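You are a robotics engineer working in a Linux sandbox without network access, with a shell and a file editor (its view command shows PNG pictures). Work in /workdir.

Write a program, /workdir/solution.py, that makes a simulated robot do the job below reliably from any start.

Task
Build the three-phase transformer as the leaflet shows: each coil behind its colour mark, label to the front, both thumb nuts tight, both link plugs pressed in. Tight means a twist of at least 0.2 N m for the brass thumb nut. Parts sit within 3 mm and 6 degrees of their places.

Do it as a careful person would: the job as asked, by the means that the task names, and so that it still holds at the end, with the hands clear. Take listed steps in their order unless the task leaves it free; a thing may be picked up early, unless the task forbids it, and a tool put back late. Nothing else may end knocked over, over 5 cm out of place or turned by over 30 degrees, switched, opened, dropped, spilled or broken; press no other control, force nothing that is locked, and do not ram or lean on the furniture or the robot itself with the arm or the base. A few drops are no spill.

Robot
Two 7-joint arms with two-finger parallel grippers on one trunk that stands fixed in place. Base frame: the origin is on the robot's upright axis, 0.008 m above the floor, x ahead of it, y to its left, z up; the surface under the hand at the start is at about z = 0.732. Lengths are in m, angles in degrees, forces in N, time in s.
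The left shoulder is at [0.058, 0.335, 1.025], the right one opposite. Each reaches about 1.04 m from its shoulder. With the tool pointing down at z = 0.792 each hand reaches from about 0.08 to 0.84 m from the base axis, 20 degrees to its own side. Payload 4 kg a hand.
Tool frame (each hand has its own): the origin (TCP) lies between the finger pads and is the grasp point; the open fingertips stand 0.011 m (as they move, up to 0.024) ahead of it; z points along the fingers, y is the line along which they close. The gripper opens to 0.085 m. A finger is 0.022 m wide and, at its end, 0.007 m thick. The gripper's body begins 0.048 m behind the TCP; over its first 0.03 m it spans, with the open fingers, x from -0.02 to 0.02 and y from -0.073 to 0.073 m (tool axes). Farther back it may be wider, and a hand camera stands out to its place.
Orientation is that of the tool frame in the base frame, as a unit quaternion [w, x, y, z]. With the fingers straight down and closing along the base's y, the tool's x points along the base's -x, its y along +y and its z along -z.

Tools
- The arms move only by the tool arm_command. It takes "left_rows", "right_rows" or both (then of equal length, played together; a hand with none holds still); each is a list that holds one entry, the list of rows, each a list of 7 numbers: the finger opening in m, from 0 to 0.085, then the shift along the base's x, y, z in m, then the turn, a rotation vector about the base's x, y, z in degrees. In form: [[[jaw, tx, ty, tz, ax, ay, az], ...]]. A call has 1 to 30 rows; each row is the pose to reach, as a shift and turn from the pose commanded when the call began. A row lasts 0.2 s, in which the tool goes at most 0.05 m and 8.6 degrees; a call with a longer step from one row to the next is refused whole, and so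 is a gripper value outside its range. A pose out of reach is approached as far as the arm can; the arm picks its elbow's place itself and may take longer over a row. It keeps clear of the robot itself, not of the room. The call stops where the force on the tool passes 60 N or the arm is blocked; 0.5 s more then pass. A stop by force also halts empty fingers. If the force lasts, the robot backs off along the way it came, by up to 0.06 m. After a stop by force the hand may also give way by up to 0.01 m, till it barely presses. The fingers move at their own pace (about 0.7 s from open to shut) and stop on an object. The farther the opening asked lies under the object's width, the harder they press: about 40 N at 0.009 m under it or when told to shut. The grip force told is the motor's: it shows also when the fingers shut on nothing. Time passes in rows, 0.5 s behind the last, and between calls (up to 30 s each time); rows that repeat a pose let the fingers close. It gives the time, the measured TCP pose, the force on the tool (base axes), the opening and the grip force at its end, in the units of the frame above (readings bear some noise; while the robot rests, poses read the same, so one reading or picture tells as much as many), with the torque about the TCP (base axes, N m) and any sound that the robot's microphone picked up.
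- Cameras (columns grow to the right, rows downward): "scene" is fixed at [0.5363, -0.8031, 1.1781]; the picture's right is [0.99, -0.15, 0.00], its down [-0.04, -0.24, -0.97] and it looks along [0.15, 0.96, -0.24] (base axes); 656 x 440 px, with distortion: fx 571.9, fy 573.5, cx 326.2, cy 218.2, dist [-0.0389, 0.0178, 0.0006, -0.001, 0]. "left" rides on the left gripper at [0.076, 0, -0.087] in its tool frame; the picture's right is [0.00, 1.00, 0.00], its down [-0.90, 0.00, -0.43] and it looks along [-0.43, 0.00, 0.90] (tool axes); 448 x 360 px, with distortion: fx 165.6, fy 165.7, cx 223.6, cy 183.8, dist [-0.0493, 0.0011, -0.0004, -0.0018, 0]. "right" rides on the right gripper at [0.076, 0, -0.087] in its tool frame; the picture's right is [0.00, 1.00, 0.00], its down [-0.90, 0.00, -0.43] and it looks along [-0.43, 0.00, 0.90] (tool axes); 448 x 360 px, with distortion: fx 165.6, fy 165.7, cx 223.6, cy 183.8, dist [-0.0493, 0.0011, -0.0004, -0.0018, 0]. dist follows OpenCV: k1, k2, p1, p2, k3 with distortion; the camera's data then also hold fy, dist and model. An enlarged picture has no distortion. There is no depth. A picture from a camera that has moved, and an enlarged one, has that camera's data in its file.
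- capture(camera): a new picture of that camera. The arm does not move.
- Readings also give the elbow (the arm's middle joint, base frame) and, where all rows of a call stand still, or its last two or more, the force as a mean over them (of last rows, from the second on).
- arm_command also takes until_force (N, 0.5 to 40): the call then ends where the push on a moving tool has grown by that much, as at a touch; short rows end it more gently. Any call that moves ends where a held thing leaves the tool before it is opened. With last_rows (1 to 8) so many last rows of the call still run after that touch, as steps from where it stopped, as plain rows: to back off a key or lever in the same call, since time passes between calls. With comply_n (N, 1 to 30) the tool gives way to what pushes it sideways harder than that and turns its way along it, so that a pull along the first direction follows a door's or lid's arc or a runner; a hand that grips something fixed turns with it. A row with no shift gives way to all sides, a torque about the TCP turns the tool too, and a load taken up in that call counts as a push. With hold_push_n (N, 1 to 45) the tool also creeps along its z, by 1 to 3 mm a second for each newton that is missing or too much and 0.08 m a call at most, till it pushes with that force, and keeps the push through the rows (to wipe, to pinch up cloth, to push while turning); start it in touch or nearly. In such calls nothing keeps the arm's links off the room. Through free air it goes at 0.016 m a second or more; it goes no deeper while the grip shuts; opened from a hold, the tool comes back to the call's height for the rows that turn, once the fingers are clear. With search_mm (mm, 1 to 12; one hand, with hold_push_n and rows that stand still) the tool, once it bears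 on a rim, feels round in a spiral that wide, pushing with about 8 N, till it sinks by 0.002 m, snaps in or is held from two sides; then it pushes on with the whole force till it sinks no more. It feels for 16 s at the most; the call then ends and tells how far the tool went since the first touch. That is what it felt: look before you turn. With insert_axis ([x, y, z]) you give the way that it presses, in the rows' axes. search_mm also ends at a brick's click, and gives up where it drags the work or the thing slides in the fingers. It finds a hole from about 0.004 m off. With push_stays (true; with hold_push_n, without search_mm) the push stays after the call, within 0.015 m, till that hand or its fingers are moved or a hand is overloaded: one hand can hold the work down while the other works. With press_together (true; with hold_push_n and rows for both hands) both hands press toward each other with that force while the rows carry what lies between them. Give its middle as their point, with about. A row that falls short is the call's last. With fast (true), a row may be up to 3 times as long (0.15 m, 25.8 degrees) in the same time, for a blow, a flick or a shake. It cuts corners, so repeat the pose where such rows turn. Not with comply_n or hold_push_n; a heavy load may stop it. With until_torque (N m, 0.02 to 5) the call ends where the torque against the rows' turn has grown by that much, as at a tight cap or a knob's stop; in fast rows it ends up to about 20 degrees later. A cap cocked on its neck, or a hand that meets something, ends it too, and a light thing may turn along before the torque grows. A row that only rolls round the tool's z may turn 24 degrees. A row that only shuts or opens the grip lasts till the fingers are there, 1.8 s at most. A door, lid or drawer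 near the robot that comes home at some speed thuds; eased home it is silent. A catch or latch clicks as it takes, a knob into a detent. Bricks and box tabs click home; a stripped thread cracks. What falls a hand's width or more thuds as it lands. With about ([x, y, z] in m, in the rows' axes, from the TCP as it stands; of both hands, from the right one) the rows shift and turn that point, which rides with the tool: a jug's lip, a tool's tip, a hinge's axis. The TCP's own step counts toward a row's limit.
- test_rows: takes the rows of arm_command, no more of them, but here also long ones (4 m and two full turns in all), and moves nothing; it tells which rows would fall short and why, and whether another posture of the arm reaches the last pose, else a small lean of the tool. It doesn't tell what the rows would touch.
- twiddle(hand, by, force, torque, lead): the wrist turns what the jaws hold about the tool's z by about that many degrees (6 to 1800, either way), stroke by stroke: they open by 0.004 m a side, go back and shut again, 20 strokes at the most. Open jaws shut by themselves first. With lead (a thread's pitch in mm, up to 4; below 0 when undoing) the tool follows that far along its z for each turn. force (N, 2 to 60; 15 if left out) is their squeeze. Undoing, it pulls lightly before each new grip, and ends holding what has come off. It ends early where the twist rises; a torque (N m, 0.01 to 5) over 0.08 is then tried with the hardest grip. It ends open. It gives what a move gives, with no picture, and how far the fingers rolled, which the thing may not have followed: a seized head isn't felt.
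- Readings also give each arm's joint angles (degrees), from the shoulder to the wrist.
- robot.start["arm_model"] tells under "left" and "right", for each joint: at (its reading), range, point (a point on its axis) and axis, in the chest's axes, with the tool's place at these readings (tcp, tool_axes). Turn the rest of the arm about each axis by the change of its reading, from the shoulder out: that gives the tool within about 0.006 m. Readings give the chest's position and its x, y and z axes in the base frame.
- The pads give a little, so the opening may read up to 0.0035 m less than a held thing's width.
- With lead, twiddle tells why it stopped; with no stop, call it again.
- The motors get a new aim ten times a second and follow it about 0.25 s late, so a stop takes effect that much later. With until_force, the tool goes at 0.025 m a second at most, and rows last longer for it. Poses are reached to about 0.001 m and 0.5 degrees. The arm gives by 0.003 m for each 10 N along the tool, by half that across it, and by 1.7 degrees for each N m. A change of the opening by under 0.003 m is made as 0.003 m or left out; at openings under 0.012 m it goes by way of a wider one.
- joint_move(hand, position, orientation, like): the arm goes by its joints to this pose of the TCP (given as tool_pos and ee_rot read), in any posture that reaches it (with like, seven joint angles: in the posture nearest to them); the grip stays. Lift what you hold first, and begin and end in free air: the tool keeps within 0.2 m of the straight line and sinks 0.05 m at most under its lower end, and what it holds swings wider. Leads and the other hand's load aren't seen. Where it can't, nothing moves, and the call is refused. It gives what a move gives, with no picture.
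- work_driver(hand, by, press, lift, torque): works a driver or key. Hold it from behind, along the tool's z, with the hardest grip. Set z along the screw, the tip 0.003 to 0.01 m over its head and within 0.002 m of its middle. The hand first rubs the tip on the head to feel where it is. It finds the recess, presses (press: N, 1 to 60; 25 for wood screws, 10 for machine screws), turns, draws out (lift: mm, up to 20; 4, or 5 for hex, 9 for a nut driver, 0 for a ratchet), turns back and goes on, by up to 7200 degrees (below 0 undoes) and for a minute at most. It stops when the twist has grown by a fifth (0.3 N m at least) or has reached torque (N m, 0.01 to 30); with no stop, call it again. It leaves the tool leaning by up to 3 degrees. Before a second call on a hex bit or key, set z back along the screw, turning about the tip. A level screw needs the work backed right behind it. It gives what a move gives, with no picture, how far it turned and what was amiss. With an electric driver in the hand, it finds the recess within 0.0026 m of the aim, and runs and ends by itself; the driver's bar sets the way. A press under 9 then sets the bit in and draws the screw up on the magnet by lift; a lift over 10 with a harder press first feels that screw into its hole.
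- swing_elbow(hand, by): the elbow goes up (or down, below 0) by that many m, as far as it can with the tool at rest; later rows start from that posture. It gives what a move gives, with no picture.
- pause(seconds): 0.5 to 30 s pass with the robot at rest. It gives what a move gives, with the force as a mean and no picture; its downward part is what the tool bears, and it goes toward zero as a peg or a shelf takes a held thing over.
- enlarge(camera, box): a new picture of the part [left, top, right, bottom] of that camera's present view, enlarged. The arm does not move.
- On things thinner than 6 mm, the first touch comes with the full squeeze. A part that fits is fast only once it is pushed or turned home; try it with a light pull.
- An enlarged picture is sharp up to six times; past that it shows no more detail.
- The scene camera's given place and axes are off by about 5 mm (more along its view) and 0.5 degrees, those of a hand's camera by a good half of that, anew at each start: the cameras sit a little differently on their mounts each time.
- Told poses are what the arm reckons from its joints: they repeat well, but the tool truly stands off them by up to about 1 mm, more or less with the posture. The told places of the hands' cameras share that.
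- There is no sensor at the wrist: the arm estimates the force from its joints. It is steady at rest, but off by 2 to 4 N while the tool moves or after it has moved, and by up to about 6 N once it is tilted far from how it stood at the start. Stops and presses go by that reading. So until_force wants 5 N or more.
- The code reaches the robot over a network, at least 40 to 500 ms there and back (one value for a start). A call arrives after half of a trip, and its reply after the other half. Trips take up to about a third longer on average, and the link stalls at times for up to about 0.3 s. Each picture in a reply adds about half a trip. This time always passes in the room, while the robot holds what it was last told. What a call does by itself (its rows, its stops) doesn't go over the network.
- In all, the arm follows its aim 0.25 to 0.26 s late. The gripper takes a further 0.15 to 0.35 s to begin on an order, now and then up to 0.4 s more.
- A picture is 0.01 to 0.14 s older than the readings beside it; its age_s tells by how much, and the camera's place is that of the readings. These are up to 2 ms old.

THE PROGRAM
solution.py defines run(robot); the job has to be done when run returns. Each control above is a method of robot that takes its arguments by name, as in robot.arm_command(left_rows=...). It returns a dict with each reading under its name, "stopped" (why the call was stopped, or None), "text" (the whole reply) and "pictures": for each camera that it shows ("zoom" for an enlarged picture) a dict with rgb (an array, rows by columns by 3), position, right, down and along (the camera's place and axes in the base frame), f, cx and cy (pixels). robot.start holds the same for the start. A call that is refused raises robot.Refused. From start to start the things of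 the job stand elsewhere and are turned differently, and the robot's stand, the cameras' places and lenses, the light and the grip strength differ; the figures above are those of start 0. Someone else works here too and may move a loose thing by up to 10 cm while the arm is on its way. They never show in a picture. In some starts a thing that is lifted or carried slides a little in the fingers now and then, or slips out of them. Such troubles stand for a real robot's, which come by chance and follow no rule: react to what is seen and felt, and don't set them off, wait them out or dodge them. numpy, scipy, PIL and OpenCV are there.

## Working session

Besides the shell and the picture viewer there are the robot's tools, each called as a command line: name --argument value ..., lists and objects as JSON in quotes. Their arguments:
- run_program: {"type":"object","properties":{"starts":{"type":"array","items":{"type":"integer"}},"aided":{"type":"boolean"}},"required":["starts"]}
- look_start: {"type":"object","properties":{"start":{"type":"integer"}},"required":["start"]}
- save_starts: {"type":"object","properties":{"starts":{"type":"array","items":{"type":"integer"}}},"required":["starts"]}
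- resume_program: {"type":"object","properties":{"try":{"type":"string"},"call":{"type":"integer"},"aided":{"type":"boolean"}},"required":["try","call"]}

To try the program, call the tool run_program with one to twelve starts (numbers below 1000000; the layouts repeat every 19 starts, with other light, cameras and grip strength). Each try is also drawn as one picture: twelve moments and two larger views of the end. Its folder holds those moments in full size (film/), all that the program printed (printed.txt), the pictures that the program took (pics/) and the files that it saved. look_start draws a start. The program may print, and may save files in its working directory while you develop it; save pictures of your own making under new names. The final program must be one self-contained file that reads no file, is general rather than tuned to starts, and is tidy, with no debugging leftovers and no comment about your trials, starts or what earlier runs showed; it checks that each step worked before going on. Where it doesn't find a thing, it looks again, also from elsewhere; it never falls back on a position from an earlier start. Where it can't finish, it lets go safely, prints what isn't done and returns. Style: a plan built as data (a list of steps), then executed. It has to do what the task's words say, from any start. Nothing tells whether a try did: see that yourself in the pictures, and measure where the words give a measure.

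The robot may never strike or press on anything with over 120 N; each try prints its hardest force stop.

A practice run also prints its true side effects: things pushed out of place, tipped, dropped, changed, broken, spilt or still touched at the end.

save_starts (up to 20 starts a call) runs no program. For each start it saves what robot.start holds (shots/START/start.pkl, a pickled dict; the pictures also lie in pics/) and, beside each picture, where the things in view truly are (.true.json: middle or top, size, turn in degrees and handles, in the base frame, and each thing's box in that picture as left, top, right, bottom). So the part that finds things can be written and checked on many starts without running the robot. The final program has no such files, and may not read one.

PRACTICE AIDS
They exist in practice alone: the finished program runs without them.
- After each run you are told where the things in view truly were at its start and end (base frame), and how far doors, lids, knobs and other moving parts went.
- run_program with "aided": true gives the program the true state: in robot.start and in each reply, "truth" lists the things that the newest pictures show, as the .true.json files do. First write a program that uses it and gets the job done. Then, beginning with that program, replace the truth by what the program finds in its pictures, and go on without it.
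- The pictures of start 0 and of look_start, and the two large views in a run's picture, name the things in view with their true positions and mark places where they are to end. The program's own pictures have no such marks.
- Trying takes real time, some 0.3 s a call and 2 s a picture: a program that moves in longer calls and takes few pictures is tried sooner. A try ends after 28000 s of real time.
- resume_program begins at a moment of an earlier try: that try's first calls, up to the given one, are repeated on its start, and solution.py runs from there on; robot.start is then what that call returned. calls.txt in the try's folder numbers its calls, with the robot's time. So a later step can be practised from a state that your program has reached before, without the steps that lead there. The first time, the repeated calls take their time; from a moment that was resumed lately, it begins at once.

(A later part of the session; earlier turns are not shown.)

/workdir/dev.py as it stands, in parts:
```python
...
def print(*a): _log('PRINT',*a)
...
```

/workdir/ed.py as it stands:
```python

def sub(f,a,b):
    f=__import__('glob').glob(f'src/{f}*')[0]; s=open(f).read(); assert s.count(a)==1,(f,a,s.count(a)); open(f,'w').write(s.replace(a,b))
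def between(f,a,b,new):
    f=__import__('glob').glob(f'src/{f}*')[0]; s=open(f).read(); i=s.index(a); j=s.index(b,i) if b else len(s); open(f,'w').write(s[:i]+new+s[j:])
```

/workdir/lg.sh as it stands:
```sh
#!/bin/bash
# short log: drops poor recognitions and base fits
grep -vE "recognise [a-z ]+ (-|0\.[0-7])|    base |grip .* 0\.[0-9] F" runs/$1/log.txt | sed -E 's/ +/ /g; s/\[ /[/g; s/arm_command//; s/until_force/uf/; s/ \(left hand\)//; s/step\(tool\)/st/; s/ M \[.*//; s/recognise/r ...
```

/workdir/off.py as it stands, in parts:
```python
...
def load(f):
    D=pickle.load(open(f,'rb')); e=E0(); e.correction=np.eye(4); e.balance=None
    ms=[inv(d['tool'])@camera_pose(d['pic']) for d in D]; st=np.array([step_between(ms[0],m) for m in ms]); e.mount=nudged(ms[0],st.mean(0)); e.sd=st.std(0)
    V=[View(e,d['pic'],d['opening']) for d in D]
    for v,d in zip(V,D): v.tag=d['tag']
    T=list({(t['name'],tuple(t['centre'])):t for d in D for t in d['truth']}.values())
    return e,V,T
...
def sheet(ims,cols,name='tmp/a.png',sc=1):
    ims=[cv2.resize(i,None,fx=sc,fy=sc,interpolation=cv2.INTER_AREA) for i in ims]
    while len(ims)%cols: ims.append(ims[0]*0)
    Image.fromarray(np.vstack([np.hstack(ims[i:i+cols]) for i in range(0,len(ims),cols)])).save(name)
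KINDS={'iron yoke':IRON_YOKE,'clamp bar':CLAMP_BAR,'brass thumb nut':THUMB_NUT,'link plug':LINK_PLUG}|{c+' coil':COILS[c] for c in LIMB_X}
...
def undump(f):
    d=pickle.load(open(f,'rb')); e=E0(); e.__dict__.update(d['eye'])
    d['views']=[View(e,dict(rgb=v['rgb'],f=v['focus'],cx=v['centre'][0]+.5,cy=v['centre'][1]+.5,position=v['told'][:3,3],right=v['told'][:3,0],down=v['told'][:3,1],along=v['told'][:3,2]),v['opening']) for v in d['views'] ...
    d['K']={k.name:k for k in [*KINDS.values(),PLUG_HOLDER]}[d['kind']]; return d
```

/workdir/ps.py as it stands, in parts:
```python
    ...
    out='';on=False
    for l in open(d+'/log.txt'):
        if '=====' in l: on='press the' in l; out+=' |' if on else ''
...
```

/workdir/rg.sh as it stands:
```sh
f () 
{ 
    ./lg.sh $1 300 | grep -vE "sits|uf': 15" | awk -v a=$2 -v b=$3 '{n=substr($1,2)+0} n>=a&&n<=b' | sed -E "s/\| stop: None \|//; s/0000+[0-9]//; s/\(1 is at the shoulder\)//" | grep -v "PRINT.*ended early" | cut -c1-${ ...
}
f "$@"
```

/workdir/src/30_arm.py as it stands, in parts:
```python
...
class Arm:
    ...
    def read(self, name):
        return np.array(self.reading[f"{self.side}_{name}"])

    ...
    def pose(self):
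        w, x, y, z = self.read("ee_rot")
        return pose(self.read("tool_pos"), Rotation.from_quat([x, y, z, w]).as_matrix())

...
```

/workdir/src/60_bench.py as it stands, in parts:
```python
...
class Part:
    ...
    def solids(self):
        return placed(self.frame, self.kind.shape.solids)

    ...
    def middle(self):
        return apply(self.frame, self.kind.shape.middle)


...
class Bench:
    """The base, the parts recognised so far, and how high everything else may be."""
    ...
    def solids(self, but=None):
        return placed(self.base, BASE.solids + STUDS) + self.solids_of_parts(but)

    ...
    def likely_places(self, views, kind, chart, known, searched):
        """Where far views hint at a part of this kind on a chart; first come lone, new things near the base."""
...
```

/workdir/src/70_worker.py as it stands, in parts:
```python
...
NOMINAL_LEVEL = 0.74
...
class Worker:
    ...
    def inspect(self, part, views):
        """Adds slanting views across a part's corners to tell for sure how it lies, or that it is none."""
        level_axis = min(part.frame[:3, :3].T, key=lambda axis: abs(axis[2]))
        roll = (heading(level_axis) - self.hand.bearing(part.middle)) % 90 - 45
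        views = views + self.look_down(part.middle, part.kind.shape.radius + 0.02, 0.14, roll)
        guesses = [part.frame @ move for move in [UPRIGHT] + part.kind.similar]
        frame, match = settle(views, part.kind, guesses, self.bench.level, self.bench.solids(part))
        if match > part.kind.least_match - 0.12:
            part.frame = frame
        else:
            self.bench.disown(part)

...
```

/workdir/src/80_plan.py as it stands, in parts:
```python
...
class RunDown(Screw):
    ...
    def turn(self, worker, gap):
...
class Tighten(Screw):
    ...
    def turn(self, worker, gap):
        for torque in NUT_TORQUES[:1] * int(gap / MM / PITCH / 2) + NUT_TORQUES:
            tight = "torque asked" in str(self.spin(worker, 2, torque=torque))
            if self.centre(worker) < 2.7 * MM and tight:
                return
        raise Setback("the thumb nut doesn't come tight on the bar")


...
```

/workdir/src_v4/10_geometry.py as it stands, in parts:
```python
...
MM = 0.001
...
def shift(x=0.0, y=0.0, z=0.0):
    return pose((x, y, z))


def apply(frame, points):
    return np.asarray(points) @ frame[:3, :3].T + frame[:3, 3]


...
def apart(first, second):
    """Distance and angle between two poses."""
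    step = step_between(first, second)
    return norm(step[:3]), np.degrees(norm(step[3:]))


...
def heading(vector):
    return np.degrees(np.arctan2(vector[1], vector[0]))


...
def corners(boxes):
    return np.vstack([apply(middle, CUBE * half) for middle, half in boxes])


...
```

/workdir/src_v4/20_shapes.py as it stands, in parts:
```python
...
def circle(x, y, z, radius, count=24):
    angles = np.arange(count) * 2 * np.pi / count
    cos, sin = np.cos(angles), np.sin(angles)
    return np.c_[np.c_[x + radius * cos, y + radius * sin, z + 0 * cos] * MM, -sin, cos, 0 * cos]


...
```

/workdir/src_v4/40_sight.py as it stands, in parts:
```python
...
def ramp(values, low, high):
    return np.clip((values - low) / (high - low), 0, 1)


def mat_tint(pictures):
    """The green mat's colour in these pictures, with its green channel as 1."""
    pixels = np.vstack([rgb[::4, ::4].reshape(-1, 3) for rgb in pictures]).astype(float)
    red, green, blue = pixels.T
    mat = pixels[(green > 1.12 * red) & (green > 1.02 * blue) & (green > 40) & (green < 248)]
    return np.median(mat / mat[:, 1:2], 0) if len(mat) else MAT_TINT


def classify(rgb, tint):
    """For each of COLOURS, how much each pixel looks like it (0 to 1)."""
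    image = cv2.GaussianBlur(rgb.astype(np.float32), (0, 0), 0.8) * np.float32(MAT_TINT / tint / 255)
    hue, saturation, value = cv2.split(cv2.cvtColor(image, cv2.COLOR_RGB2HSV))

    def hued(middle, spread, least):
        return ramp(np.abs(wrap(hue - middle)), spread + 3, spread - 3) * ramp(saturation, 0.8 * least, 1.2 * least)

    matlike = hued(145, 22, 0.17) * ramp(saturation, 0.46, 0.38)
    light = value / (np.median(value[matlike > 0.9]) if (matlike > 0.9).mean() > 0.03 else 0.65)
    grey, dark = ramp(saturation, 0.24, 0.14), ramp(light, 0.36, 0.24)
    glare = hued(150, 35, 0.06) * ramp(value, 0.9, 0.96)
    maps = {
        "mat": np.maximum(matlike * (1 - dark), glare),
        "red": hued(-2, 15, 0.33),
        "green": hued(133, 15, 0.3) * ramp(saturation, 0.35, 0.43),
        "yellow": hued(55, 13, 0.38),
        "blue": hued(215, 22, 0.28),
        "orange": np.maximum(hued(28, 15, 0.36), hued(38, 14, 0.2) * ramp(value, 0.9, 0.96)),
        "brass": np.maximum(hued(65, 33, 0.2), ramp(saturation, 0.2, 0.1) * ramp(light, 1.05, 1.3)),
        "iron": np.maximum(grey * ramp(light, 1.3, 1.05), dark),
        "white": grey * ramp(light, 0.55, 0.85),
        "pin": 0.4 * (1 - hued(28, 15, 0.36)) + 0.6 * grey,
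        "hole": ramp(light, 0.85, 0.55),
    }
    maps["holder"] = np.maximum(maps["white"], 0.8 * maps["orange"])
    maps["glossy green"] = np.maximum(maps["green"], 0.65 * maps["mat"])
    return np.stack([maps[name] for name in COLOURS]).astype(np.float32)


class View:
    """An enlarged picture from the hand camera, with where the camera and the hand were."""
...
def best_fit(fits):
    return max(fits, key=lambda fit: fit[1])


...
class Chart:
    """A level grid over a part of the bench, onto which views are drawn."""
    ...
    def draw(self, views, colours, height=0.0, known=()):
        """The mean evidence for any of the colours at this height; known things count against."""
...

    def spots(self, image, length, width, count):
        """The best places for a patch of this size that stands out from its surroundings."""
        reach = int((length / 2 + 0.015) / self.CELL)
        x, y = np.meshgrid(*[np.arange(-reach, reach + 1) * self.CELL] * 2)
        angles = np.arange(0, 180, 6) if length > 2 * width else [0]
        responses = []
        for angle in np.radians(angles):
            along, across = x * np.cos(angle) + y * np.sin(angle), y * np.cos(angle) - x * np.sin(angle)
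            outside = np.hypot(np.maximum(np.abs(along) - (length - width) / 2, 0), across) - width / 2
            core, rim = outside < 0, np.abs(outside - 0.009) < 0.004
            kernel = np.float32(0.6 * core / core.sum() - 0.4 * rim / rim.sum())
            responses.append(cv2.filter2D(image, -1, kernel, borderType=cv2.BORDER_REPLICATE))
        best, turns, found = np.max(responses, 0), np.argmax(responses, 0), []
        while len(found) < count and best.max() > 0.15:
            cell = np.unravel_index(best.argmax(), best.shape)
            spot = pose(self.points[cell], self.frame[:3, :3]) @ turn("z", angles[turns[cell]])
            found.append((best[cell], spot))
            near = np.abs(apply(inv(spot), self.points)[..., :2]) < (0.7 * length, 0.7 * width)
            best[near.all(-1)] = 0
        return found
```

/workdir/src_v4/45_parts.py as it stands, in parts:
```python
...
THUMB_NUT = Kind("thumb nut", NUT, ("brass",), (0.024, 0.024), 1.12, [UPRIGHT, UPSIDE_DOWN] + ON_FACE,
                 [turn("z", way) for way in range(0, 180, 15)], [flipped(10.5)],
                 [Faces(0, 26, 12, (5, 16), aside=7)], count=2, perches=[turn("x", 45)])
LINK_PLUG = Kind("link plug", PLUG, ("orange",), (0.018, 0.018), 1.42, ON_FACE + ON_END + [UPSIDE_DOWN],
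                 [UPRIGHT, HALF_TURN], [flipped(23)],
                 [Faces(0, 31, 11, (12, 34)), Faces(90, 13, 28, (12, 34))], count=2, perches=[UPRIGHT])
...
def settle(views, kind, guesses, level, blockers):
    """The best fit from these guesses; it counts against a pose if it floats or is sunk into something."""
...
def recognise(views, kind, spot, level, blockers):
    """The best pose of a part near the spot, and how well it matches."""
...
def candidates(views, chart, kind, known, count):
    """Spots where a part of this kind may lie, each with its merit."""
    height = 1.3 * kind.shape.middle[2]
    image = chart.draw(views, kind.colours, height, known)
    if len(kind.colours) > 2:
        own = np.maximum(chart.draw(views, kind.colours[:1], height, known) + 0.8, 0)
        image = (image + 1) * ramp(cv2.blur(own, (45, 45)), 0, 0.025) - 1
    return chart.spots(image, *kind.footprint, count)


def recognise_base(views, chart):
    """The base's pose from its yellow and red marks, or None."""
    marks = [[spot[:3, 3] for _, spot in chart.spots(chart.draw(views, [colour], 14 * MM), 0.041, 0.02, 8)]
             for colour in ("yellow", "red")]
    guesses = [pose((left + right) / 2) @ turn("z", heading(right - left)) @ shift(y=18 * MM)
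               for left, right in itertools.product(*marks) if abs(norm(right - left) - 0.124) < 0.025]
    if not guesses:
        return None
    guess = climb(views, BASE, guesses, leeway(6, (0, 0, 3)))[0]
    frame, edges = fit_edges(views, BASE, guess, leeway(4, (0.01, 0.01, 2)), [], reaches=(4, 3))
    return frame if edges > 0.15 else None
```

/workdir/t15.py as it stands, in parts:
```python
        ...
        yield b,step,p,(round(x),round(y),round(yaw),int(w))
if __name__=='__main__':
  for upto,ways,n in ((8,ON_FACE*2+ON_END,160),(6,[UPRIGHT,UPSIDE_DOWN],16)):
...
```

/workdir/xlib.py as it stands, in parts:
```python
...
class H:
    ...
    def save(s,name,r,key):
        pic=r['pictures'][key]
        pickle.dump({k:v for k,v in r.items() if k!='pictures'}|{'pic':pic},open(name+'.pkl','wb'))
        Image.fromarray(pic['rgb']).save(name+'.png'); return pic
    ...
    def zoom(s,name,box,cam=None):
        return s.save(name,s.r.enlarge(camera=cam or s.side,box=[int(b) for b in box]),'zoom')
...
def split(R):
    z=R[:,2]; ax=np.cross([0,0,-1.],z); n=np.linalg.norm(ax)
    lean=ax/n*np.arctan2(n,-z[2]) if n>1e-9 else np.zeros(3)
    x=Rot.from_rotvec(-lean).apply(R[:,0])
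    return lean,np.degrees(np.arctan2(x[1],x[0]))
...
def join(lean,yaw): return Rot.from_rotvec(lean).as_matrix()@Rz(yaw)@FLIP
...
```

View /workdir/tmp/a.png

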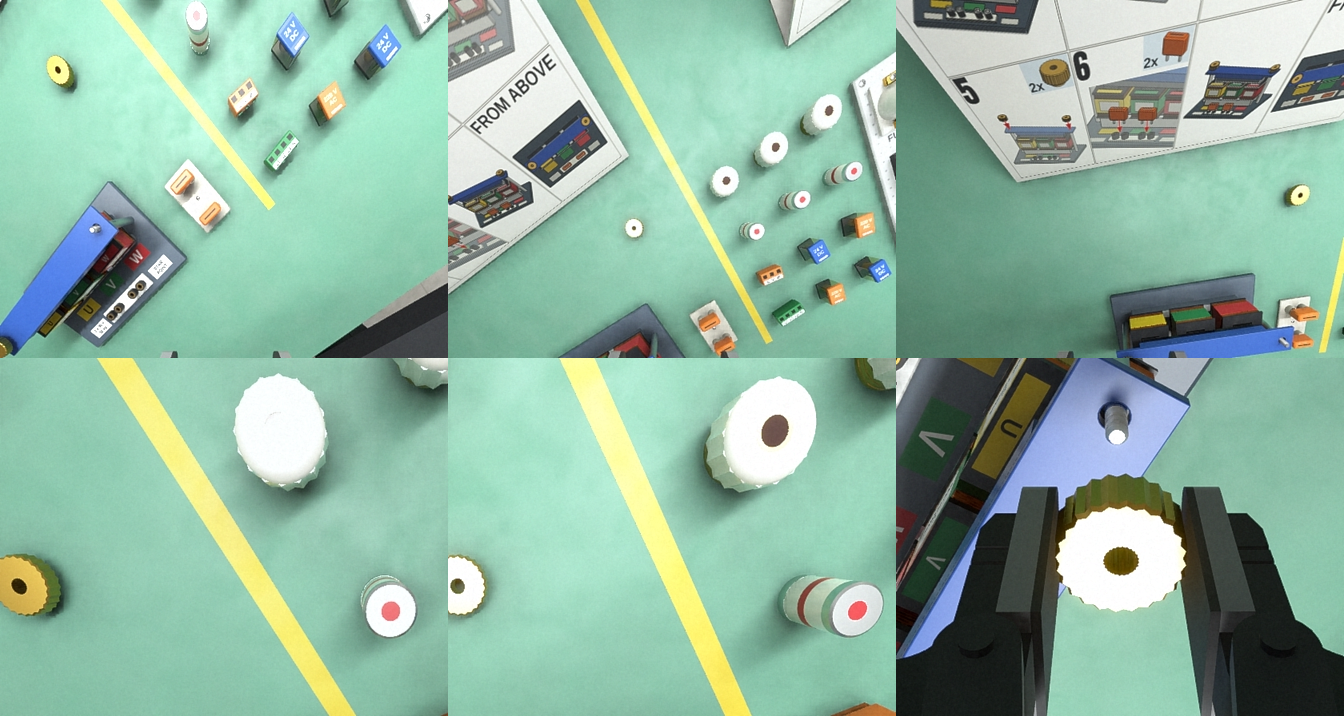

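```bash
cd /workdir && ./pp.sh 043_start403 3 1 115 116 114 && cp tmp/a.png tmp/b.png && ./pp.sh 043_start410 3 1 1 2 3 5 6 8 && python3 -c "
from PIL import Image
a,b=Image.open('tmp/b.png'),Image.open('tmp/a.png'); c=Image.new('RGB',(a.width,a.height+b.height)); c.paste(a,(0,0)); c.paste(b,(0,a.height)); c.save('tmp/a.png')"; ls runs/043_start403/*.pkl | grep 0335; ls runs/043_start410/pics | head -8; sed -n '/^def fit_edges/,/^def colour_fit/p' src/40_sight.py; cat off.py | tail -n +8; cat t9.py | head -30
```

```text
runs/043_start403/rec_0335_195.pkl
000_left.json
000_left.png
000_right.json
000_right.png
000_scene.json
000_scene.png
006_zoom.json
006_zoom.png
def fit_edges(views, shape, guess, slack, blockers, reaches=(2.5, 1.5, 0.8, 0.5)):
    """Refines a pose on the nearest edges; returns it with the share of edges that agree."""
    def residuals(steps):
        frame = strayed(shape, guess, slack @ steps)
        return np.concatenate([match.residuals(frame) for match in matches] + [steps])

    steps, frame = np.zeros(6), guess
    for reach in reaches:
        matches = [Match(view, shape, frame, reach * MM, blockers) for view in views]
        steps = least_squares(residuals, steps, method="lm", max_nfev=70).x
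        frame = strayed(shape, guess, slack @ steps)
    agreeing = sum((np.abs(match.errors(frame)) < 1).sum() for match in matches)
    return frame, agreeing / max(sum(match.expected for match in matches), 30)


def best_fit(fits):
    return max(fits, key=lambda fit: fit[1])


def fit_mount(views, eye, base, blockers):
    """Finds how the camera really sits on the hand from views of the base; returns the base's pose."""
    slacks = [leeway(4, 0.5), leeway(10, (0.05, 0.05, 3))] + [leeway(0.25, 0.04)] * len(views)
    slack = np.concatenate([np.diag(each) for each in slacks])
    start, steps = eye.correction, np.zeros(len(slack))

    def unpack(steps):
        mount, frame, *wobbles = (steps * slack).reshape(-1, 6)
        correction = start @ nudged(np.eye(4), mount)
        cameras = [nudged(view.told, wobble) @ correction for view, wobble in zip(views, wobbles)]
        return correction, nudged(base, frame), cameras

    def residuals(steps):
        _, frame, cameras = unpack(steps)
        return np.concatenate([match.errors(frame, camera)[close] for match, camera, close
                               in zip(matches, cameras, agreeing)] + [steps])

    def seen_in(view):
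        guesses = [climb([view], BASE, [shift(z=rise * MM) @ base], leeway((5, 5, 0), 0))[0] for rise in (-7, 0, 7)]
        return best_fit(fit_edges([view], BASE, guess, leeway(5, 0.5), blockers, reaches=(4, 3, 1.5, 0.8))
                        for guess in guesses + [base])[0]

    frames = [seen_in(view) for view in views]
    matches = [Match(view, BASE, frame, 0.8 * MM, blockers) for view, frame in zip(views, frames)]
    agreeing = [np.abs(match.errors(frame)) < 0.7 for match, frame in zip(matches, frames)]
    eye.correction, base, _ = unpack(least_squares(residuals, steps, method="lm").x)
    return base


def colour_score(views, shape, axes, middles, stride=1, blockers=()):
    """For many poses at once: the apparent area of the shape that has the right colour less the area
    that hasn't, and its whole apparent area. What the blockers hide counts only a little against it."""
    cells, normals = np.float32(shape.cells - shape.middle)[::stride], np.float32(shape.normals)[::stride]
    paint = shape.paint[::stride]
    weights = np.where(paint == COLOURS.index("hole"), np.float32(5), np.float32(1))
    score = whole = 0
    for view in views:
        camera = view.camera
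        turned = np.float32(camera[:3, :3].T @ axes)
        places = np.float32((middles - camera[:3, 3]) @ camera[:3, :3])
        local = turned @ cells.T + places[:, :, None]
        sight = -(places / norm(places, axis=1, keepdims=True) ** 3)[:, None] @ turned
        areas = np.maximum(sight[:, 0] @ normals.T, 0) * weights
        pixels = (local[:, :2] / local[:, 2:]).transpose(0, 2, 1) * view.focus + np.float32(view.centre)
        least = np.float32(0.8) * hidden(camera[:3, 3], middles[0] + cells @ axes[0].T, blockers, -MM) - 1
        for colour in np.unique(paint):
            chosen = paint == colour
            evidence = np.maximum(sample(view.evidence[colour], pixels[:, chosen]), least[chosen])
            score += (evidence * areas[:, chosen]).sum(1)
        whole += areas.sum(1)
    return score, whole


def colour_fit(views, shape, frame, blockers=()):
    ms=[inv(d['tool'])@camera_pose(d['pic']) for d in D]; st=np.array([step_between(ms[0],m) for m in ms]); e.mount=nudged(ms[0],st.mean(0)); e.sd=st.std(0)
    V=[View(e,d['pic'],d['opening']) for d in D]
    for v,d in zip(V,D): v.tag=d['tag']
    T=list({(t['name'],tuple(t['centre'])):t for d in D for t in d['truth']}.values())
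    return e,V,T
def tp(t): return pose([*t['centre'][:2],t['foot_top_z'][0]])@turn('z',t['yaw'])
def mmdeg(s): return np.r_[s[:3]*1e3,np.degrees(s[3:])]
def overlay(v,items,sc=1.0,blockers=()):
    im=cv2.resize(v.rgb,None,fx=sc,fy=sc,interpolation=cv2.INTER_CUBIC)
    for shape,f in items:
        eye=v.camera[:3,3]; P=apply(f,shape.outline(apply(inv(f),eye))[:,:3]); P=P[~hidden(eye,P,placed(f,shape.solids),-0.00025)&~hidden(eye,P,v.hand+list(blockers))]
        for q in v.project(P):
            if abs(q).max()<2000: cv2.circle(im,tuple(int(round(w*16)) for w in (q+.5)*sc-.5),13,(255,0,255),-1,cv2.LINE_AA,4)
    return im
def sheet(ims,cols,name='tmp/a.png',sc=1):
    ims=[cv2.resize(i,None,fx=sc,fy=sc,interpolation=cv2.INTER_AREA) for i in ims]
    while len(ims)%cols: ims.append(ims[0]*0)
    Image.fromarray(np.vstack([np.hstack(ims[i:i+cols]) for i in range(0,len(ims),cols)])).save(name)
KINDS={'iron yoke':IRON_YOKE,'clamp bar':CLAMP_BAR,'brass thumb nut':THUMB_NUT,'link plug':LINK_PLUG}|{c+' coil':COILS[c] for c in LIMB_X}
def ready(f):
    e,V,T=load(f); b=tp([t for t in T if t['name']=='transformer base'][0]); e.tint=mat_tint([v.rgb for v in V[:6]])
    return e,V,T,fit_mount([v for v in V if v.tag=='base'],e,b,[])
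def undump(f):
    d=pickle.load(open(f,'rb')); e=E0(); e.__dict__.update(d['eye'])
    d['views']=[View(e,dict(rgb=v['rgb'],f=v['focus'],cx=v['centre'][0]+.5,cy=v['centre'][1]+.5,position=v['told'][:3,3],right=v['told'][:3,0],down=v['told'][:3,1],along=v['told'][:3,2]),v['opening']) for v in d['views']]
    d['K']={k.name:k for k in [*KINDS.values(),PLUG_HOLDER]}[d['kind']]; return d
exec(open('off.py').read())
import glob
for pat in ['016_start17/rec_0101*','016_start17/fol_0119*','016_start17/rec_0053*','016_start17/rec_0242*','016_start10/rec_0123*','016_start10/fol_0154*','014_start2/rec_0052*','014_start2/rec_0074*','014_start2/rec_0029*']:
    f=sorted(glob.glob('runs/'+pat))[0]
    d=undump(f); d,views=(d,d['views']) if isinstance(d,dict) else (d[1],d[0]) if isinstance(d[0],list) else d
    k=COILS[d['kind'].split()[0]]; fr=d['result'][0]; sh=k.shape; v=views[0]
    P=apply(fr,sh.cells); N=sh.normals@fr[:3,:3].T; r=v.camera[:3,3]-P; vis=(N*r).sum(1)/norm(N,axis=1)/norm(r,axis=1)>0.4
    img=cv2.GaussianBlur(v.rgb.astype(np.float32),(0,0),.8)*np.float32(MAT_TINT/v.eye.tint/255); hsv=cv2.cvtColor(img,cv2.COLOR_RGB2HSV)
    m=v.evidence[0]>.8; print(pat,'mat',np.round(np.median(hsv[m],0),2).tolist())
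    for c in np.unique(sh.paint[vis]):
        px=v.project(P[vis&(sh.paint==c)]); h=sample(hsv,px)
        print('   ',COLOURS[c],len(px),f'{sample(v.evidence[c],px).mean():.2f}',' '.join('%s %.2f-%.2f'%(n,*np.percentile(h[:,i],[20,80])) for i,n in enumerate('hsv')))
```

View /workdir/tmp/a.png

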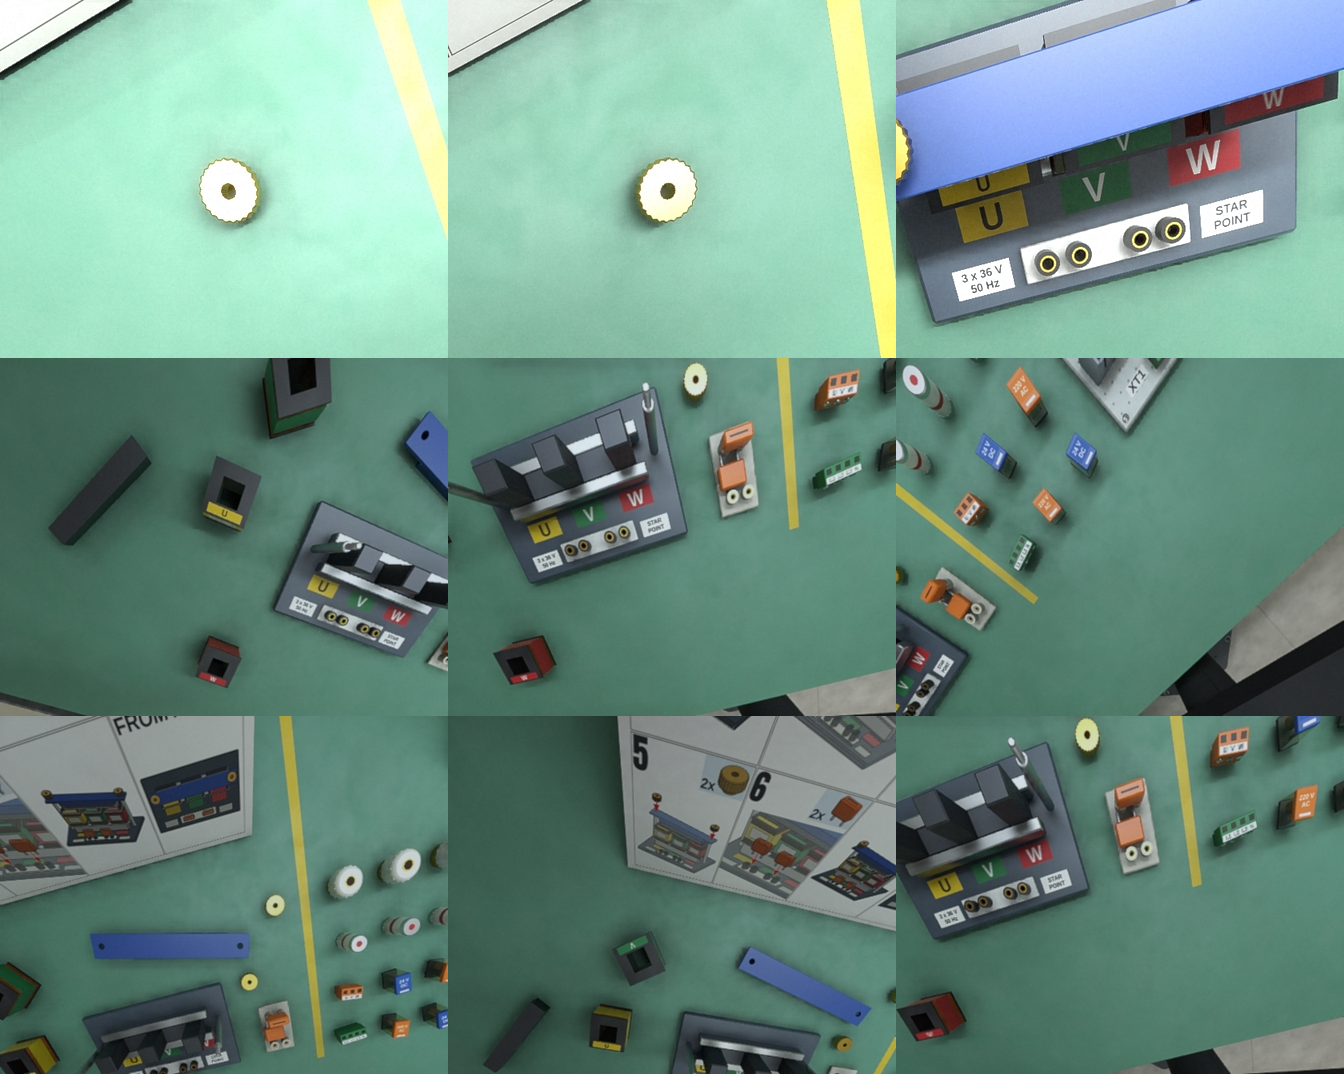

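```bash
cd /workdir && cat runs/043_start410/pics/006_zoom.json | head -c 600; echo; cat >> off.py <<'EOF'
import json
def pics(run,idx):
    d=undump(sorted(glob.glob(f'runs/{run}/rec_*'))[0]); e=d['views'][0].eye; fs=sorted(glob.glob(f'runs/{run}/pics/*zoom.png'),key=lambda f:int(f.split('/')[-1].split('_')[0])); V=[]
    for i in idx:
        j=json.load(open(fs[i-1][:-3]+'json')); j['rgb']=np.array(Image.open(fs[i-1]).convert('RGB')); V.append(View(e,j,.085))
    return e,V
EOF
cat > t16.py <<'EOF'
from off import *
for idx in (range(1,7),range(7,13)):
    e,V=pics('043_start410',idx); e.correction=np.eye(4); e.tint=mat_tint([v.rgb for v in V])
    chart=Chart(shift(z=NOMINAL_LEVEL), (0.2, 1.05), (-0.4, 0.9))
    for c in ('yellow','red'): print(c,[(round(float(m),2),*np.round(s[:2,3]*1e3).astype(int).tolist()) for m,s in chart.spots(chart.draw(V,[c],14*MM),.041,.02,20)])
    print(recognise_base(V,chart))
EOF
python3 t16.py; ./rg.sh 043_start409 560 690 150 | grep -E "nothing|rec plug|PRINT|survey|=====" | head -30
```

```text
{"position": [0.501, 0.5996, 1.1398], "right": [0.5159, -0.8566, 0.0001], "down": [-0.7729, -0.4655, 0.4312], "along": [-0.3694, -0.2225, -0.9022], "f": 254.7, "cx": 220.9, "cy": 318.8, "age_s": 0.051}
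yellow [(0.53, 544, 136), (0.52, 922, 214), (0.5, 700, 168), (0.46, 892, 208), (0.46, 612, 150), (0.46, 574, 142), (0.46, 836, 196), (0.46, 732, 174), (0.45, 806, 190), (0.45, 762, 180), (0.43, 670, 164), (0.42, 574, 628), (0.42, 540, 458), (0.32, 544, 616), (0.22, 560, 616), (0.22, 514, 628), (0.22, 664, 258), (0.2, 642, 150), (0.16, 640, 164)]
red [(0.43, 378, 518), (0.39, 388, 532), (0.3, 568, 336), (0.28, 336, 552), (0.2, 334, 518), (0.18, 348, 510)]
None
yellow [(0.52, 922, 214), (0.5, 806, 190), (0.49, 544, 136), (0.48, 594, 146), (0.47, 848, 198), (0.46, 624, 152), (0.45, 892, 208), (0.43, 656, 160), (0.41, 714, 172), (0.41, 744, 178), (0.4, 776, 184), (0.38, 540, 460), (0.37, 542, 616), (0.31, 574, 620), (0.27, 560, 608), (0.26, 664, 258), (0.23, 510, 634), (0.17, 768, 226)]
red [(0.52, 386, 530), (0.42, 372, 520), (0.26, 336, 566), (0.24, 566, 334), (0.18, 330, 522)]
None
[560 p180 t1480] rec plug 1.58 col 0.87 err [0.7 0.5 0.9] dyaw -0 tilt 71/70
[560 p180 t1480] rec plug 1.44 col 0.92 err [-9.8 1.8 1.2] dyaw 179 tilt 69/70
[560 p180 t1480] rec plug 1.67 col 0.74 err [0.2 0. -0.3] dyaw -180 tilt 0/0
[560 p180 t1480] rec plug 1.68 col 0.74 err [0.2 0. -0.3] dyaw -180 tilt 0/0
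[560 p180 t1480] rec plug 1.58 col 0.87 err [0.7 0.5 0.8] dyaw -0 tilt 71/70
[560 p180 t1480] rec plug 1.58 col 0.87 err [0.7 0.5 0.9] dyaw -0 tilt 71/70
[560 p180 t1480] rec plug 1.44 col 0.92 err [-9.8 1.8 1.2] dyaw 179 tilt 69/70
[560 p180 t1480] rec plug 1.58 col 0.87 err [0.7 0.5 0.8] dyaw -0 tilt 71/70
[589 p188 t1566] ===== press the right plug in
[596 p190 t1575] rec plug 1.49 col 0.89 err [0.8 -0.3 -1.2] dyaw -1 tilt 73/70
[596 p190 t1575] rec plug 1.49 col 0.89 err [0.8 -0.3 -1.1] dyaw 179 tilt 73/70
[596 p190 t1575] rec plug 1.54 col 0.95 err [-9.2 2.1 1.3] dyaw -0 tilt 84/70
[602 p192 t1588] nothing at [672.7 -114.5 758.9]
[608 p194 t1597] nothing at [613.6 -99.2 759.3]
[627 p200 t1620] survey
[634 p202 t1630] nothing at [678.2 -101.4 766.7]
[640 p204 t1638] nothing at [671. -114.1 766.7]
[646 p206 t1646] rec plug 0.85 col -0.00 err [0.7 0.2 2. ] dyaw 180 tilt 0/1
[646 p206 t1646] nothing at [638.2 108.7 780.9]
[652 p208 t1655] nothing at [642.2 122.7 780.9]
[658 p210 t1664] nothing at [691.9 -55.3 846.7]
[664 p212 t1671] nothing at [678.2 -101.4 766.7]
[670 p214 t1679] nothing at [671. -114.1 766.7]
[670 p214 t1679] PRINT Could not press the right plug in: no loose link plug is in sight
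[678 p216 t1693] rec plug 1.62 col 0.88 err [0.8 0.6 0.5] dyaw 180 tilt 71/70
[678 p216 t1693] rec plug 1.63 col 0.88 err [0.8 0.6 0.5] dyaw 180 tilt 71/70
[678 p216 t1693] rec plug 1.63 col 0.88 err [0.8 0.6 0.5] dyaw -0 tilt 71/70
[678 p216 t1693] rec plug 1.62 col 0.88 err [0.8 0.6 0.5] dyaw 180 tilt 71/70
```

```bash
cd /workdir && ./rg.sh 043_start409 597 603 150; ./rg.sh 043_start409 340 425 150 | grep -v "rec nut" | cut -c1-150 | head -50; python3 - <<'EOF'
from ed import *
sub('40','''        "brass": np.maximum(hued(65, 33, 0.2), ramp(saturation, 0.2, 0.1) * ramp(light, 1.05, 1.3)),''','''        "brass": np.maximum(hued(65, 33, 0.2), gleam),''')
sub('40','''    maps = {
''','''    gleam = np.maximum(ramp(saturation, 0.2, 0.1) * ramp(light, 1.05, 1.3), ramp(rgb[..., :2].min(2), 235, 248))
    maps = {
''')
sub('40','''    def spots(self, image, length, width, count):
        """The best places for a patch of this size that stands out from its surroundings."""
''','''    @staticmethod
    def without_lines(image):
        """A drawing less what runs straight on for 8 cm, like the marking tape."""
        x, y = np.meshgrid(*[np.arange(-20, 21)] * 2)
        lines = [np.uint8((abs(y * np.cos(angle) - x * np.sin(angle)) < 0.5) & (np.hypot(x, y) < 21))
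                 for angle in np.radians(range(0, 180, 5))]
        return image - 1 - np.max([cv2.morphologyEx(image, cv2.MORPH_OPEN, line, borderValue=-1) for line in lines], 0)

    def spots(self, image, length, width, count):
        """The best places for a patch of this size that stands out from its surroundings."""
''')
sub('45','''    return chart.spots(image, *kind.footprint, count)
''','''    return chart.spots(chart.without_lines(image) if kind is THUMB_NUT else image, *kind.footprint, count)
''')
sub('45','''    marks = [[spot[:3, 3] for _, spot in chart.spots(chart.draw(views, [colour], 14 * MM), 0.041, 0.02, 8)]
             for colour in ("yellow", "red")]
''','''    images = [chart.without_lines(chart.draw(views, [colour], 14 * MM)) for colour in ("yellow", "red")]
    marks = [[spot[:3, 3] for _, spot in chart.spots(image, 0.041, 0.02, 12)] for image in images]
''')
EOF
cat > t16.py <<'EOF'
from off import *
import re,sys,multiprocessing as mp
def one(d):
    run=d[5:]
    try: e,V=pics(run,range(1,7))
    except Exception as x: return None
    m=re.search(r'mount left.*base \[(.*?)\] (\S+)',open(d+'/log.txt').read()); B=pose(np.array(m[1].split(),float)*MM)@turn('z',float(m[2]))
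    cor=e.correction; e.correction=np.eye(4); e.tint=mat_tint([v.rgb for v in V])
    chart=Chart(shift(z=NOMINAL_LEVEL), (0.2, 1.05), (-0.4, 0.9)); out=run.replace('_start','/')
    for c,x in (('yellow',-62),('red',62)):
        S=chart.spots(chart.without_lines(chart.draw(V,[c],14*MM)),.041,.02,20); p=apply(B,(x*MM,-.018,0))
        out+=' '+next((f'{c[0]}#{i}:{m:.2f}' for i,(m,s) in enumerate(S) if norm(s[:2,3]-p[:2])<.02),c[0]+'-NONE')
    r=recognise_base(V,chart); out+=' MISS' if r is None else f' {apart(r,B)[0]*1e3:.0f}mm'
    return out
if __name__=='__main__':
    cv2.setNumThreads(1)
    with mp.Pool(4) as P: print(' | '.join(filter(None,P.map(one,sorted(sum((glob.glob('runs/'+a) for a in sys.argv[1:]),[]))))))
EOF
nproc; time python3 t16.py '043_*' '034_*' '024_*' '019_*'
```

```text
[602 p192 t1588] fol plug 1.25 col 0.85 st [-1.1 0.8 0.7 0. -0. 0.6] err [-10.6 2.3 -3. ] dyaw -0 tilt 90/70
[602 p192 t1588] inspect plug 1.25 err [-10.6 2.3 -3. ] dyaw -0 tilt 90/70
[602 p192 t1588] DISOWN plug err [-9.2 2.1 1.3] dyaw -0 tilt 84/70
[602 p192 t1588] nothing at [672.7 -114.5 758.9]
[340 p115 t718] fol nut 1.67 col 0.85 st [-0.4 -0.2 -0. 0.2 0.7 3.7] err [0.2 0.8 -0.4] dyaw 6 tilt 1/0
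[341 p115 t720] nut gap 1.3
[343 p115 t724] ===== put the right nut on its stud
[349 p117 t731] nothing at [535.8 -144.8 757.2]
[355 p119 t754] nothing at [710.1 -189.5 757.2]
[361 p121 t776] nothing at [692.7 -185.3 757.2]
[380 p127 t813] survey
[387 p129 t823] nothing at [771.3 -200.4 757.2]
[393 p131 t844] nothing at [573.2 -151.9 757.2]
[405 p135 t896] fol nut 1.10 col 0.81 st [-0.1 -0.2 0.3 0. 0. 0.3] err [-48.9 -30.5 -106.6] dyaw 85 tilt 90/0
[405 p135 t896] inspect nut 1.10 err [-48.9 -30.5 -106.6] dyaw 85 tilt 90/0
[405 p135 t896] leg left via [484.4 166.4 763.7] tilt 90 tips [0. -7.6 5.3] w 0.026 | pick lean 15 roll 3 tipped 0 | put lean 15 roll -82 5.7s
[408 p136 t912] fol nut 0.24 col -0.49 st [1. 1.3 0.3 0.2 0.2 -0.8] err [-48.2 -32. -106.6] dyaw 86 tilt 90/0
[408 p136 t912] PRINT Could not put the right nut on its stud: the thumb nut isn't seen under the fingers
[422 p140 t955] fol nut 0.80 col 0.51 st [0.1 0.3 0. -0. -0. -0.9] err [-43.2 -23.4 -98.3] dyaw 101 tilt 90/0
[422 p140 t955] inspect nut 0.80 err [-43.2 -23.4 -98.3] dyaw 101 tilt 90/0
[422 p140 t955] DISOWN nut err [-43.6 -24.3 -94.6] dyaw 100 tilt 90/0
[422 p140 t955] nothing at [675.1 133.5 775.4]
2
019/0 y#0:0.79 r#0:0.54 6mm | 019/10 y#0:0.72 r#0:0.39 5mm | 019/12 y#0:0.73 r#0:0.46 3mm | 019/14 y#0:0.86 r#0:0.62 6mm | 019/15 y#0:0.69 r#0:0.49 1mm | 019/17 y#0:0.65 r#0:0.44 6mm | 019/3 y#0:0.71 r#0:0.42 5mm | 019/5 y#0:0.52 r#0:0.26 4mm | 019/7 y#0:0.70 r#0:0.46 3mm | 019/8 y#0:0.64 r#1:0.35 4mm | 024/201 y#0:0.71 r#1:0.41 4mm | 024/202 y#0:0.73 r#0:0.44 3mm | 024/203 y#0:0.56 r#0:0.32 5mm | 024/204 y#0:0.59 r#1:0.20 4mm | 024/205 y#0:0.70 r#0:0.52 3mm | 024/206 y#0:0.57 r#1:0.38 7mm | 024/207 y#0:0.88 r#0:0.61 5mm | 024/208 y#0:0.66 r#1:0.40 5mm | 024/209 y#0:0.78 r#0:0.60 3mm | 024/210 y#0:0.64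 r#0:0.42 1mm | 024/211 y#0:0.62 r#0:0.42 3mm | 024/213 y#0:0.73 r#0:0.47 4mm | 034/304 y#0:0.65 r#0:0.34 4mm | 034/305 y#0:0.71 r#0:0.49 3mm | 034/306 y#0:0.64 r#0:0.33 4mm | 034/308 y#0:0.63 r#0:0.43 3mm | 034/309 y#0:0.70 r#0:0.41 3mm | 034/311 y#0:0.63 r#0:0.39 5mm | 034/314 y#0:0.85 r#0:0.58 3mm | 034/315 y#0:0.70 r#0:0.46 2mm | 034/318 y#0:0.80 r#0:0.53 1mm | 034/319 y#0:0.52 r#0:0.32 4mm | 034/321 y#0:0.81 r#0:0.48 7mm | 034/322 y#0:0.61 r#1:0.32 2mm | 043/399 y#0:0.58 r#0:0.27 6mm | 043/401 y#0:0.68 r#0:0.43 3mm | 043/403 y#0:0.68 r#1:0.43 4mm | 043/404 y#0:0.74 r#0:0.44 5mm | 043/406 y#0:0.62 r#0:0.34 5mm | 043/409 y#0:0.75 r#0:0.40 3mm | 043/410 y#0:0.42 r#2:0.30 2mm | 043/411 y#0:0.66 r#0:0.40 3mm | 043/413 y#0:0.73 r#0:0.41 1mm | 043/414 y#0:0.66 r#0:0.47 5mm | 043/416 y#0:0.89 r#0:0.59 9mm | 043/417 y#0:0.58 r#1:0.38 4mm
real	0m56.969s
user	1m47.995s
sys	0m3.848s
```

```bash
cd /workdir && python3 - <<'EOF'
from ed import *
between('45','    images = [chart.without_lines','    if not guesses:','''    guesses = []
    for view in views:
        images = [chart.without_lines(chart.draw([view], [colour], 14 * MM)) for colour in ("yellow", "red")]
        marks = [[spot[:3, 3] for _, spot in chart.spots(image, 0.041, 0.02, 8)] for image in images]
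        guesses += [pose((left + right) / 2) @ turn("z", heading(right - left)) @ shift(y=18 * MM)
                    for left, right in itertools.product(*marks) if abs(norm(right - left) - 0.124) < 0.025]
''')
sub('70','''        frame, match = settle(views, part.kind, guesses, self.bench.level, self.bench.solids(part))
''','''        level, blockers = self.bench.level, self.bench.solids(part)
        spot = shift(*part.middle[:2], corners(part.solids)[:, 2].min())
        frame, match = best_fit([settle(views, part.kind, guesses, level, blockers),
                                 recognise(views, part.kind, spot, level, blockers)])
''')
EOF
cat > t17.py <<'EOF'
from off import *
import re,sys,multiprocessing as mp
def one(d):
    run=d[5:]
    try: e,V=pics(run,range(1,7))
    except Exception as x: return None
    m=re.search(r'mount left.*base \[(.*?)\] (\S+)',open(d+'/log.txt').read()); B=pose(np.array(m[1].split(),float)*MM)@turn('z',float(m[2]))
    T=[t for f in glob.glob(f"shots/{int(run.split('start')[1])%19}/pics/*true.json") for t in (lambda j:j if isinstance(j,list) else j['things'])(json.load(open(f)))]
    b=Bench(B,V); out=run.replace('_start','/')
    for name,K in KINDS.items():
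        if K is LINK_PLUG: continue
        P=b.likely_places(V,K,b.chart,b.solids(),[]); ts={tuple(np.round(t['centre'][:2],3)) for t in T if t['name']==name}
        r=sorted(next((i for i,p in enumerate(P) if norm(p[:2]-t)<.035),99) for t in ts)
        if r!=list(range(len(r))): out+=f' {name}{r}'
    e.correction=np.eye(4); r=recognise_base(V,Chart(shift(z=NOMINAL_LEVEL), (0.2, 1.05), (-0.4, 0.9))); out+=' MISS' if r is None else f' {apart(r,B)[0]*1e3:.0f}mm'
    return out
if __name__=='__main__':
    cv2.setNumThreads(1)
    with mp.Pool(2) as P: print(' | '.join(filter(None,P.map(one,sorted(sum((glob.glob('runs/'+a) for a in sys.argv[1:]),[]))))))
EOF
ls shots/1 shots/1/pics; time python3 t17.py '043_*' '034_*' '024_*' '019_*'
```

```text
shots/1:
pics
start.pkl

shots/1/pics:
000_left.json
000_left.png
000_left.true.json
000_right.json
000_right.png
000_right.true.json
000_scene.json
000_scene.png
000_scene.true.json
019/0 brass thumb nut[99, 99] 6mm | 019/10 brass thumb nut[99, 99] 5mm | 019/12 brass thumb nut[99, 99] 3mm | 019/14 iron yoke[1] brass thumb nut[99, 99] 6mm | 019/15 brass thumb nut[99, 99] 1mm | 019/17 brass thumb nut[99, 99] 6mm | 019/3 brass thumb nut[99, 99] 5mm | 019/5 brass thumb nut[99, 99] yellow coil[1] green coil[1] red coil[1] 4mm | 019/7 brass thumb nut[99, 99] 3mm | 019/8 brass thumb nut[99, 99] 4mm | 024/201 brass thumb nut[99, 99] 4mm | 024/202 brass thumb nut[99, 99] 3mm | 024/203 brass thumb nut[99, 99] 5mm | 024/204 iron yoke[99] clamp bar[99] brass thumb nut[99, 99] yellow coil[99] green coil[99] red coil[99] 4mm | 024/205 brass thumb nut[99, 99] 4mm | 024/206 brass thumb nut[99, 99] 8mm | 024/207 brass thumb nut[99, 99] yellow coil[1] 5mm | 024/208 brass thumb nut[99, 99] 5mm | 024/209 brass thumb nut[99, 99] 3mm | 024/210 brass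 thumb nut[99, 99] 1mm | 024/211 brass thumb nut[99, 99] 3mm | 024/213 brass thumb nut[99, 99] red coil[1] 4mm | 034/304 iron yoke[99] clamp bar[99] brass thumb nut[99, 99] yellow coil[99] green coil[99] red coil[99] 4mm | 034/305 brass thumb nut[99, 99] 3mm | 034/306 brass thumb nut[99, 99] 4mm | 034/308 brass thumb nut[99, 99] red coil[1] 3mm | 034/309 brass thumb nut[99, 99] yellow coil[1] red coil[1] 3mm | 034/311 brass thumb nut[99, 99] 5mm | 034/314 brass thumb nut[99, 99] 3mm | 034/315 brass thumb nut[99, 99] yellow coil[1] 2mm | 034/318 iron yoke[1] brass thumb nut[99, 99] 1mm | 034/319 brass thumb nut[99, 99] 4mm | 034/321 brass thumb nut[99, 99] 7mm | 034/322 brass thumb nut[99, 99] 2mm | 043/399 iron yoke[99] clamp bar[99] brass thumb nut[99, 99] yellow coil[99] green coil[99] red coil[99] 6mm | 043/401 brass thumb nut[99, 99] 3mm | 043/403 brass thumb nut[99, 99] 4mm | 043/404 brass thumb nut[99, 99] yellow coil[1] red coil[1] 5mm | 043/406 brass thumb nut[99, 99] 5mm | 043/409 brass thumb nut[99, 99] 3mm | 043/410 brass thumb nut[99, 99] 2mm | 043/411 brass thumb nut[99, 99] 3mm | 043/413 iron yoke[99] clamp bar[99] brass thumb nut[99, 99] yellow coil[99] green coil[99] red coil[99] 1mm | 043/414 brass thumb nut[99, 99] 5mm | 043/416 brass thumb nut[99, 99] 9mm | 043/417 brass thumb nut[99, 99] 4mm
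real	3m6.269s
user	5m44.922s
sys	0m11.031s
```

```bash
cd /workdir && python3 - <<'EOF'
from ed import *
sub('40','''    gleam = np.maximum(ramp(saturation, 0.2, 0.1) * ramp(light, 1.05, 1.3), ramp(rgb[..., :2].min(2), 235, 248))
''','''    burnt_out = ramp(rgb[..., :2].min(2) / 255, 0.92, 0.97)
    gleam = np.maximum(ramp(saturation, 0.2, 0.1) * ramp(light, 1.05, 1.3), burnt_out)
''')
s=open('t17.py').read()
i=s.index('    T=[t for f'); j=s.index('\n',i)
s=s[:i]+"    T=sum(pickle.load(open(sorted(glob.glob(d+'/rec_*'))[0],'rb'))['truth'].values(),[])"+s[j:]
s=s.replace("if K is LINK_PLUG: continue","if K is not THUMB_NUT: continue").replace("    e.correction=np.eye(4); r=rec","    return out if '[' in out else None\n    e.correction=np.eye(4); r=rec")
open('t17.py','w').write(s)
EOF
time python3 t17.py '043_*' '034_*' '024_*' '019_*'
```

```text
019/0 brass thumb nut[0, 8] | 019/12 brass thumb nut[0, 8] | 019/17 brass thumb nut[0, 2] | 024/202 brass thumb nut[0, 11] | 024/203 brass thumb nut[0, 99] | 024/207 brass thumb nut[0, 2] | 024/209 brass thumb nut[0, 6] | 034/304 brass thumb nut[0, 3] | 034/321 brass thumb nut[0, 5] | 043/399 brass thumb nut[0, 3] | 043/409 brass thumb nut[0, 2] | 043/411 brass thumb nut[0, 9] | 043/416 brass thumb nut[0, 2]
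real	0m27.559s
user	0m51.245s
sys	0m1.423s
```

```bash
cd /workdir && cat > t18.py <<'EOF'
from off import *
import re,sys
ims=[]
for run in ['019_start0','024_start202','024_start203','043_start411','043_start403','024_start209']:
    d='runs/'+run; e,V=pics(run,range(1,7))
    m=re.search(r'mount left.*base \[(.*?)\] (\S+)',open(d+'/log.txt').read()); B=pose(np.array(m[1].split(),float)*MM)@turn('z',float(m[2]))
    T=sum(pickle.load(open(sorted(glob.glob(d+'/rec_*'))[0],'rb'))['truth'].values(),[])
    b=Bench(B,V); K=THUMB_NUT; c=b.chart
    im=c.without_lines(c.draw(V,K.colours,1.3*K.shape.middle[2],b.solids())); im=cv2.cvtColor(np.uint8(np.clip(im*127+128,0,255)),cv2.COLOR_GRAY2RGB)[::-1].copy()
    px=lambda p:(lambda q:(int(q[0]/.002),len(im)-1-int(q[1]/.002)))(apply(inv(b.origin),p))
    for t in T:
        if t['name']=='brass thumb nut': cv2.circle(im,px(t['centre']),12,(0,255,0))
    for i,p in enumerate(b.likely_places(V,K,c,b.solids(),[])[:12]): cv2.putText(im,str(i),px(p),0,.4,(255,60,60))
    ims.append(im[60:360,110:540])
sheet(ims,3)
EOF
python3 t18.py
```

```text
(no output)
```

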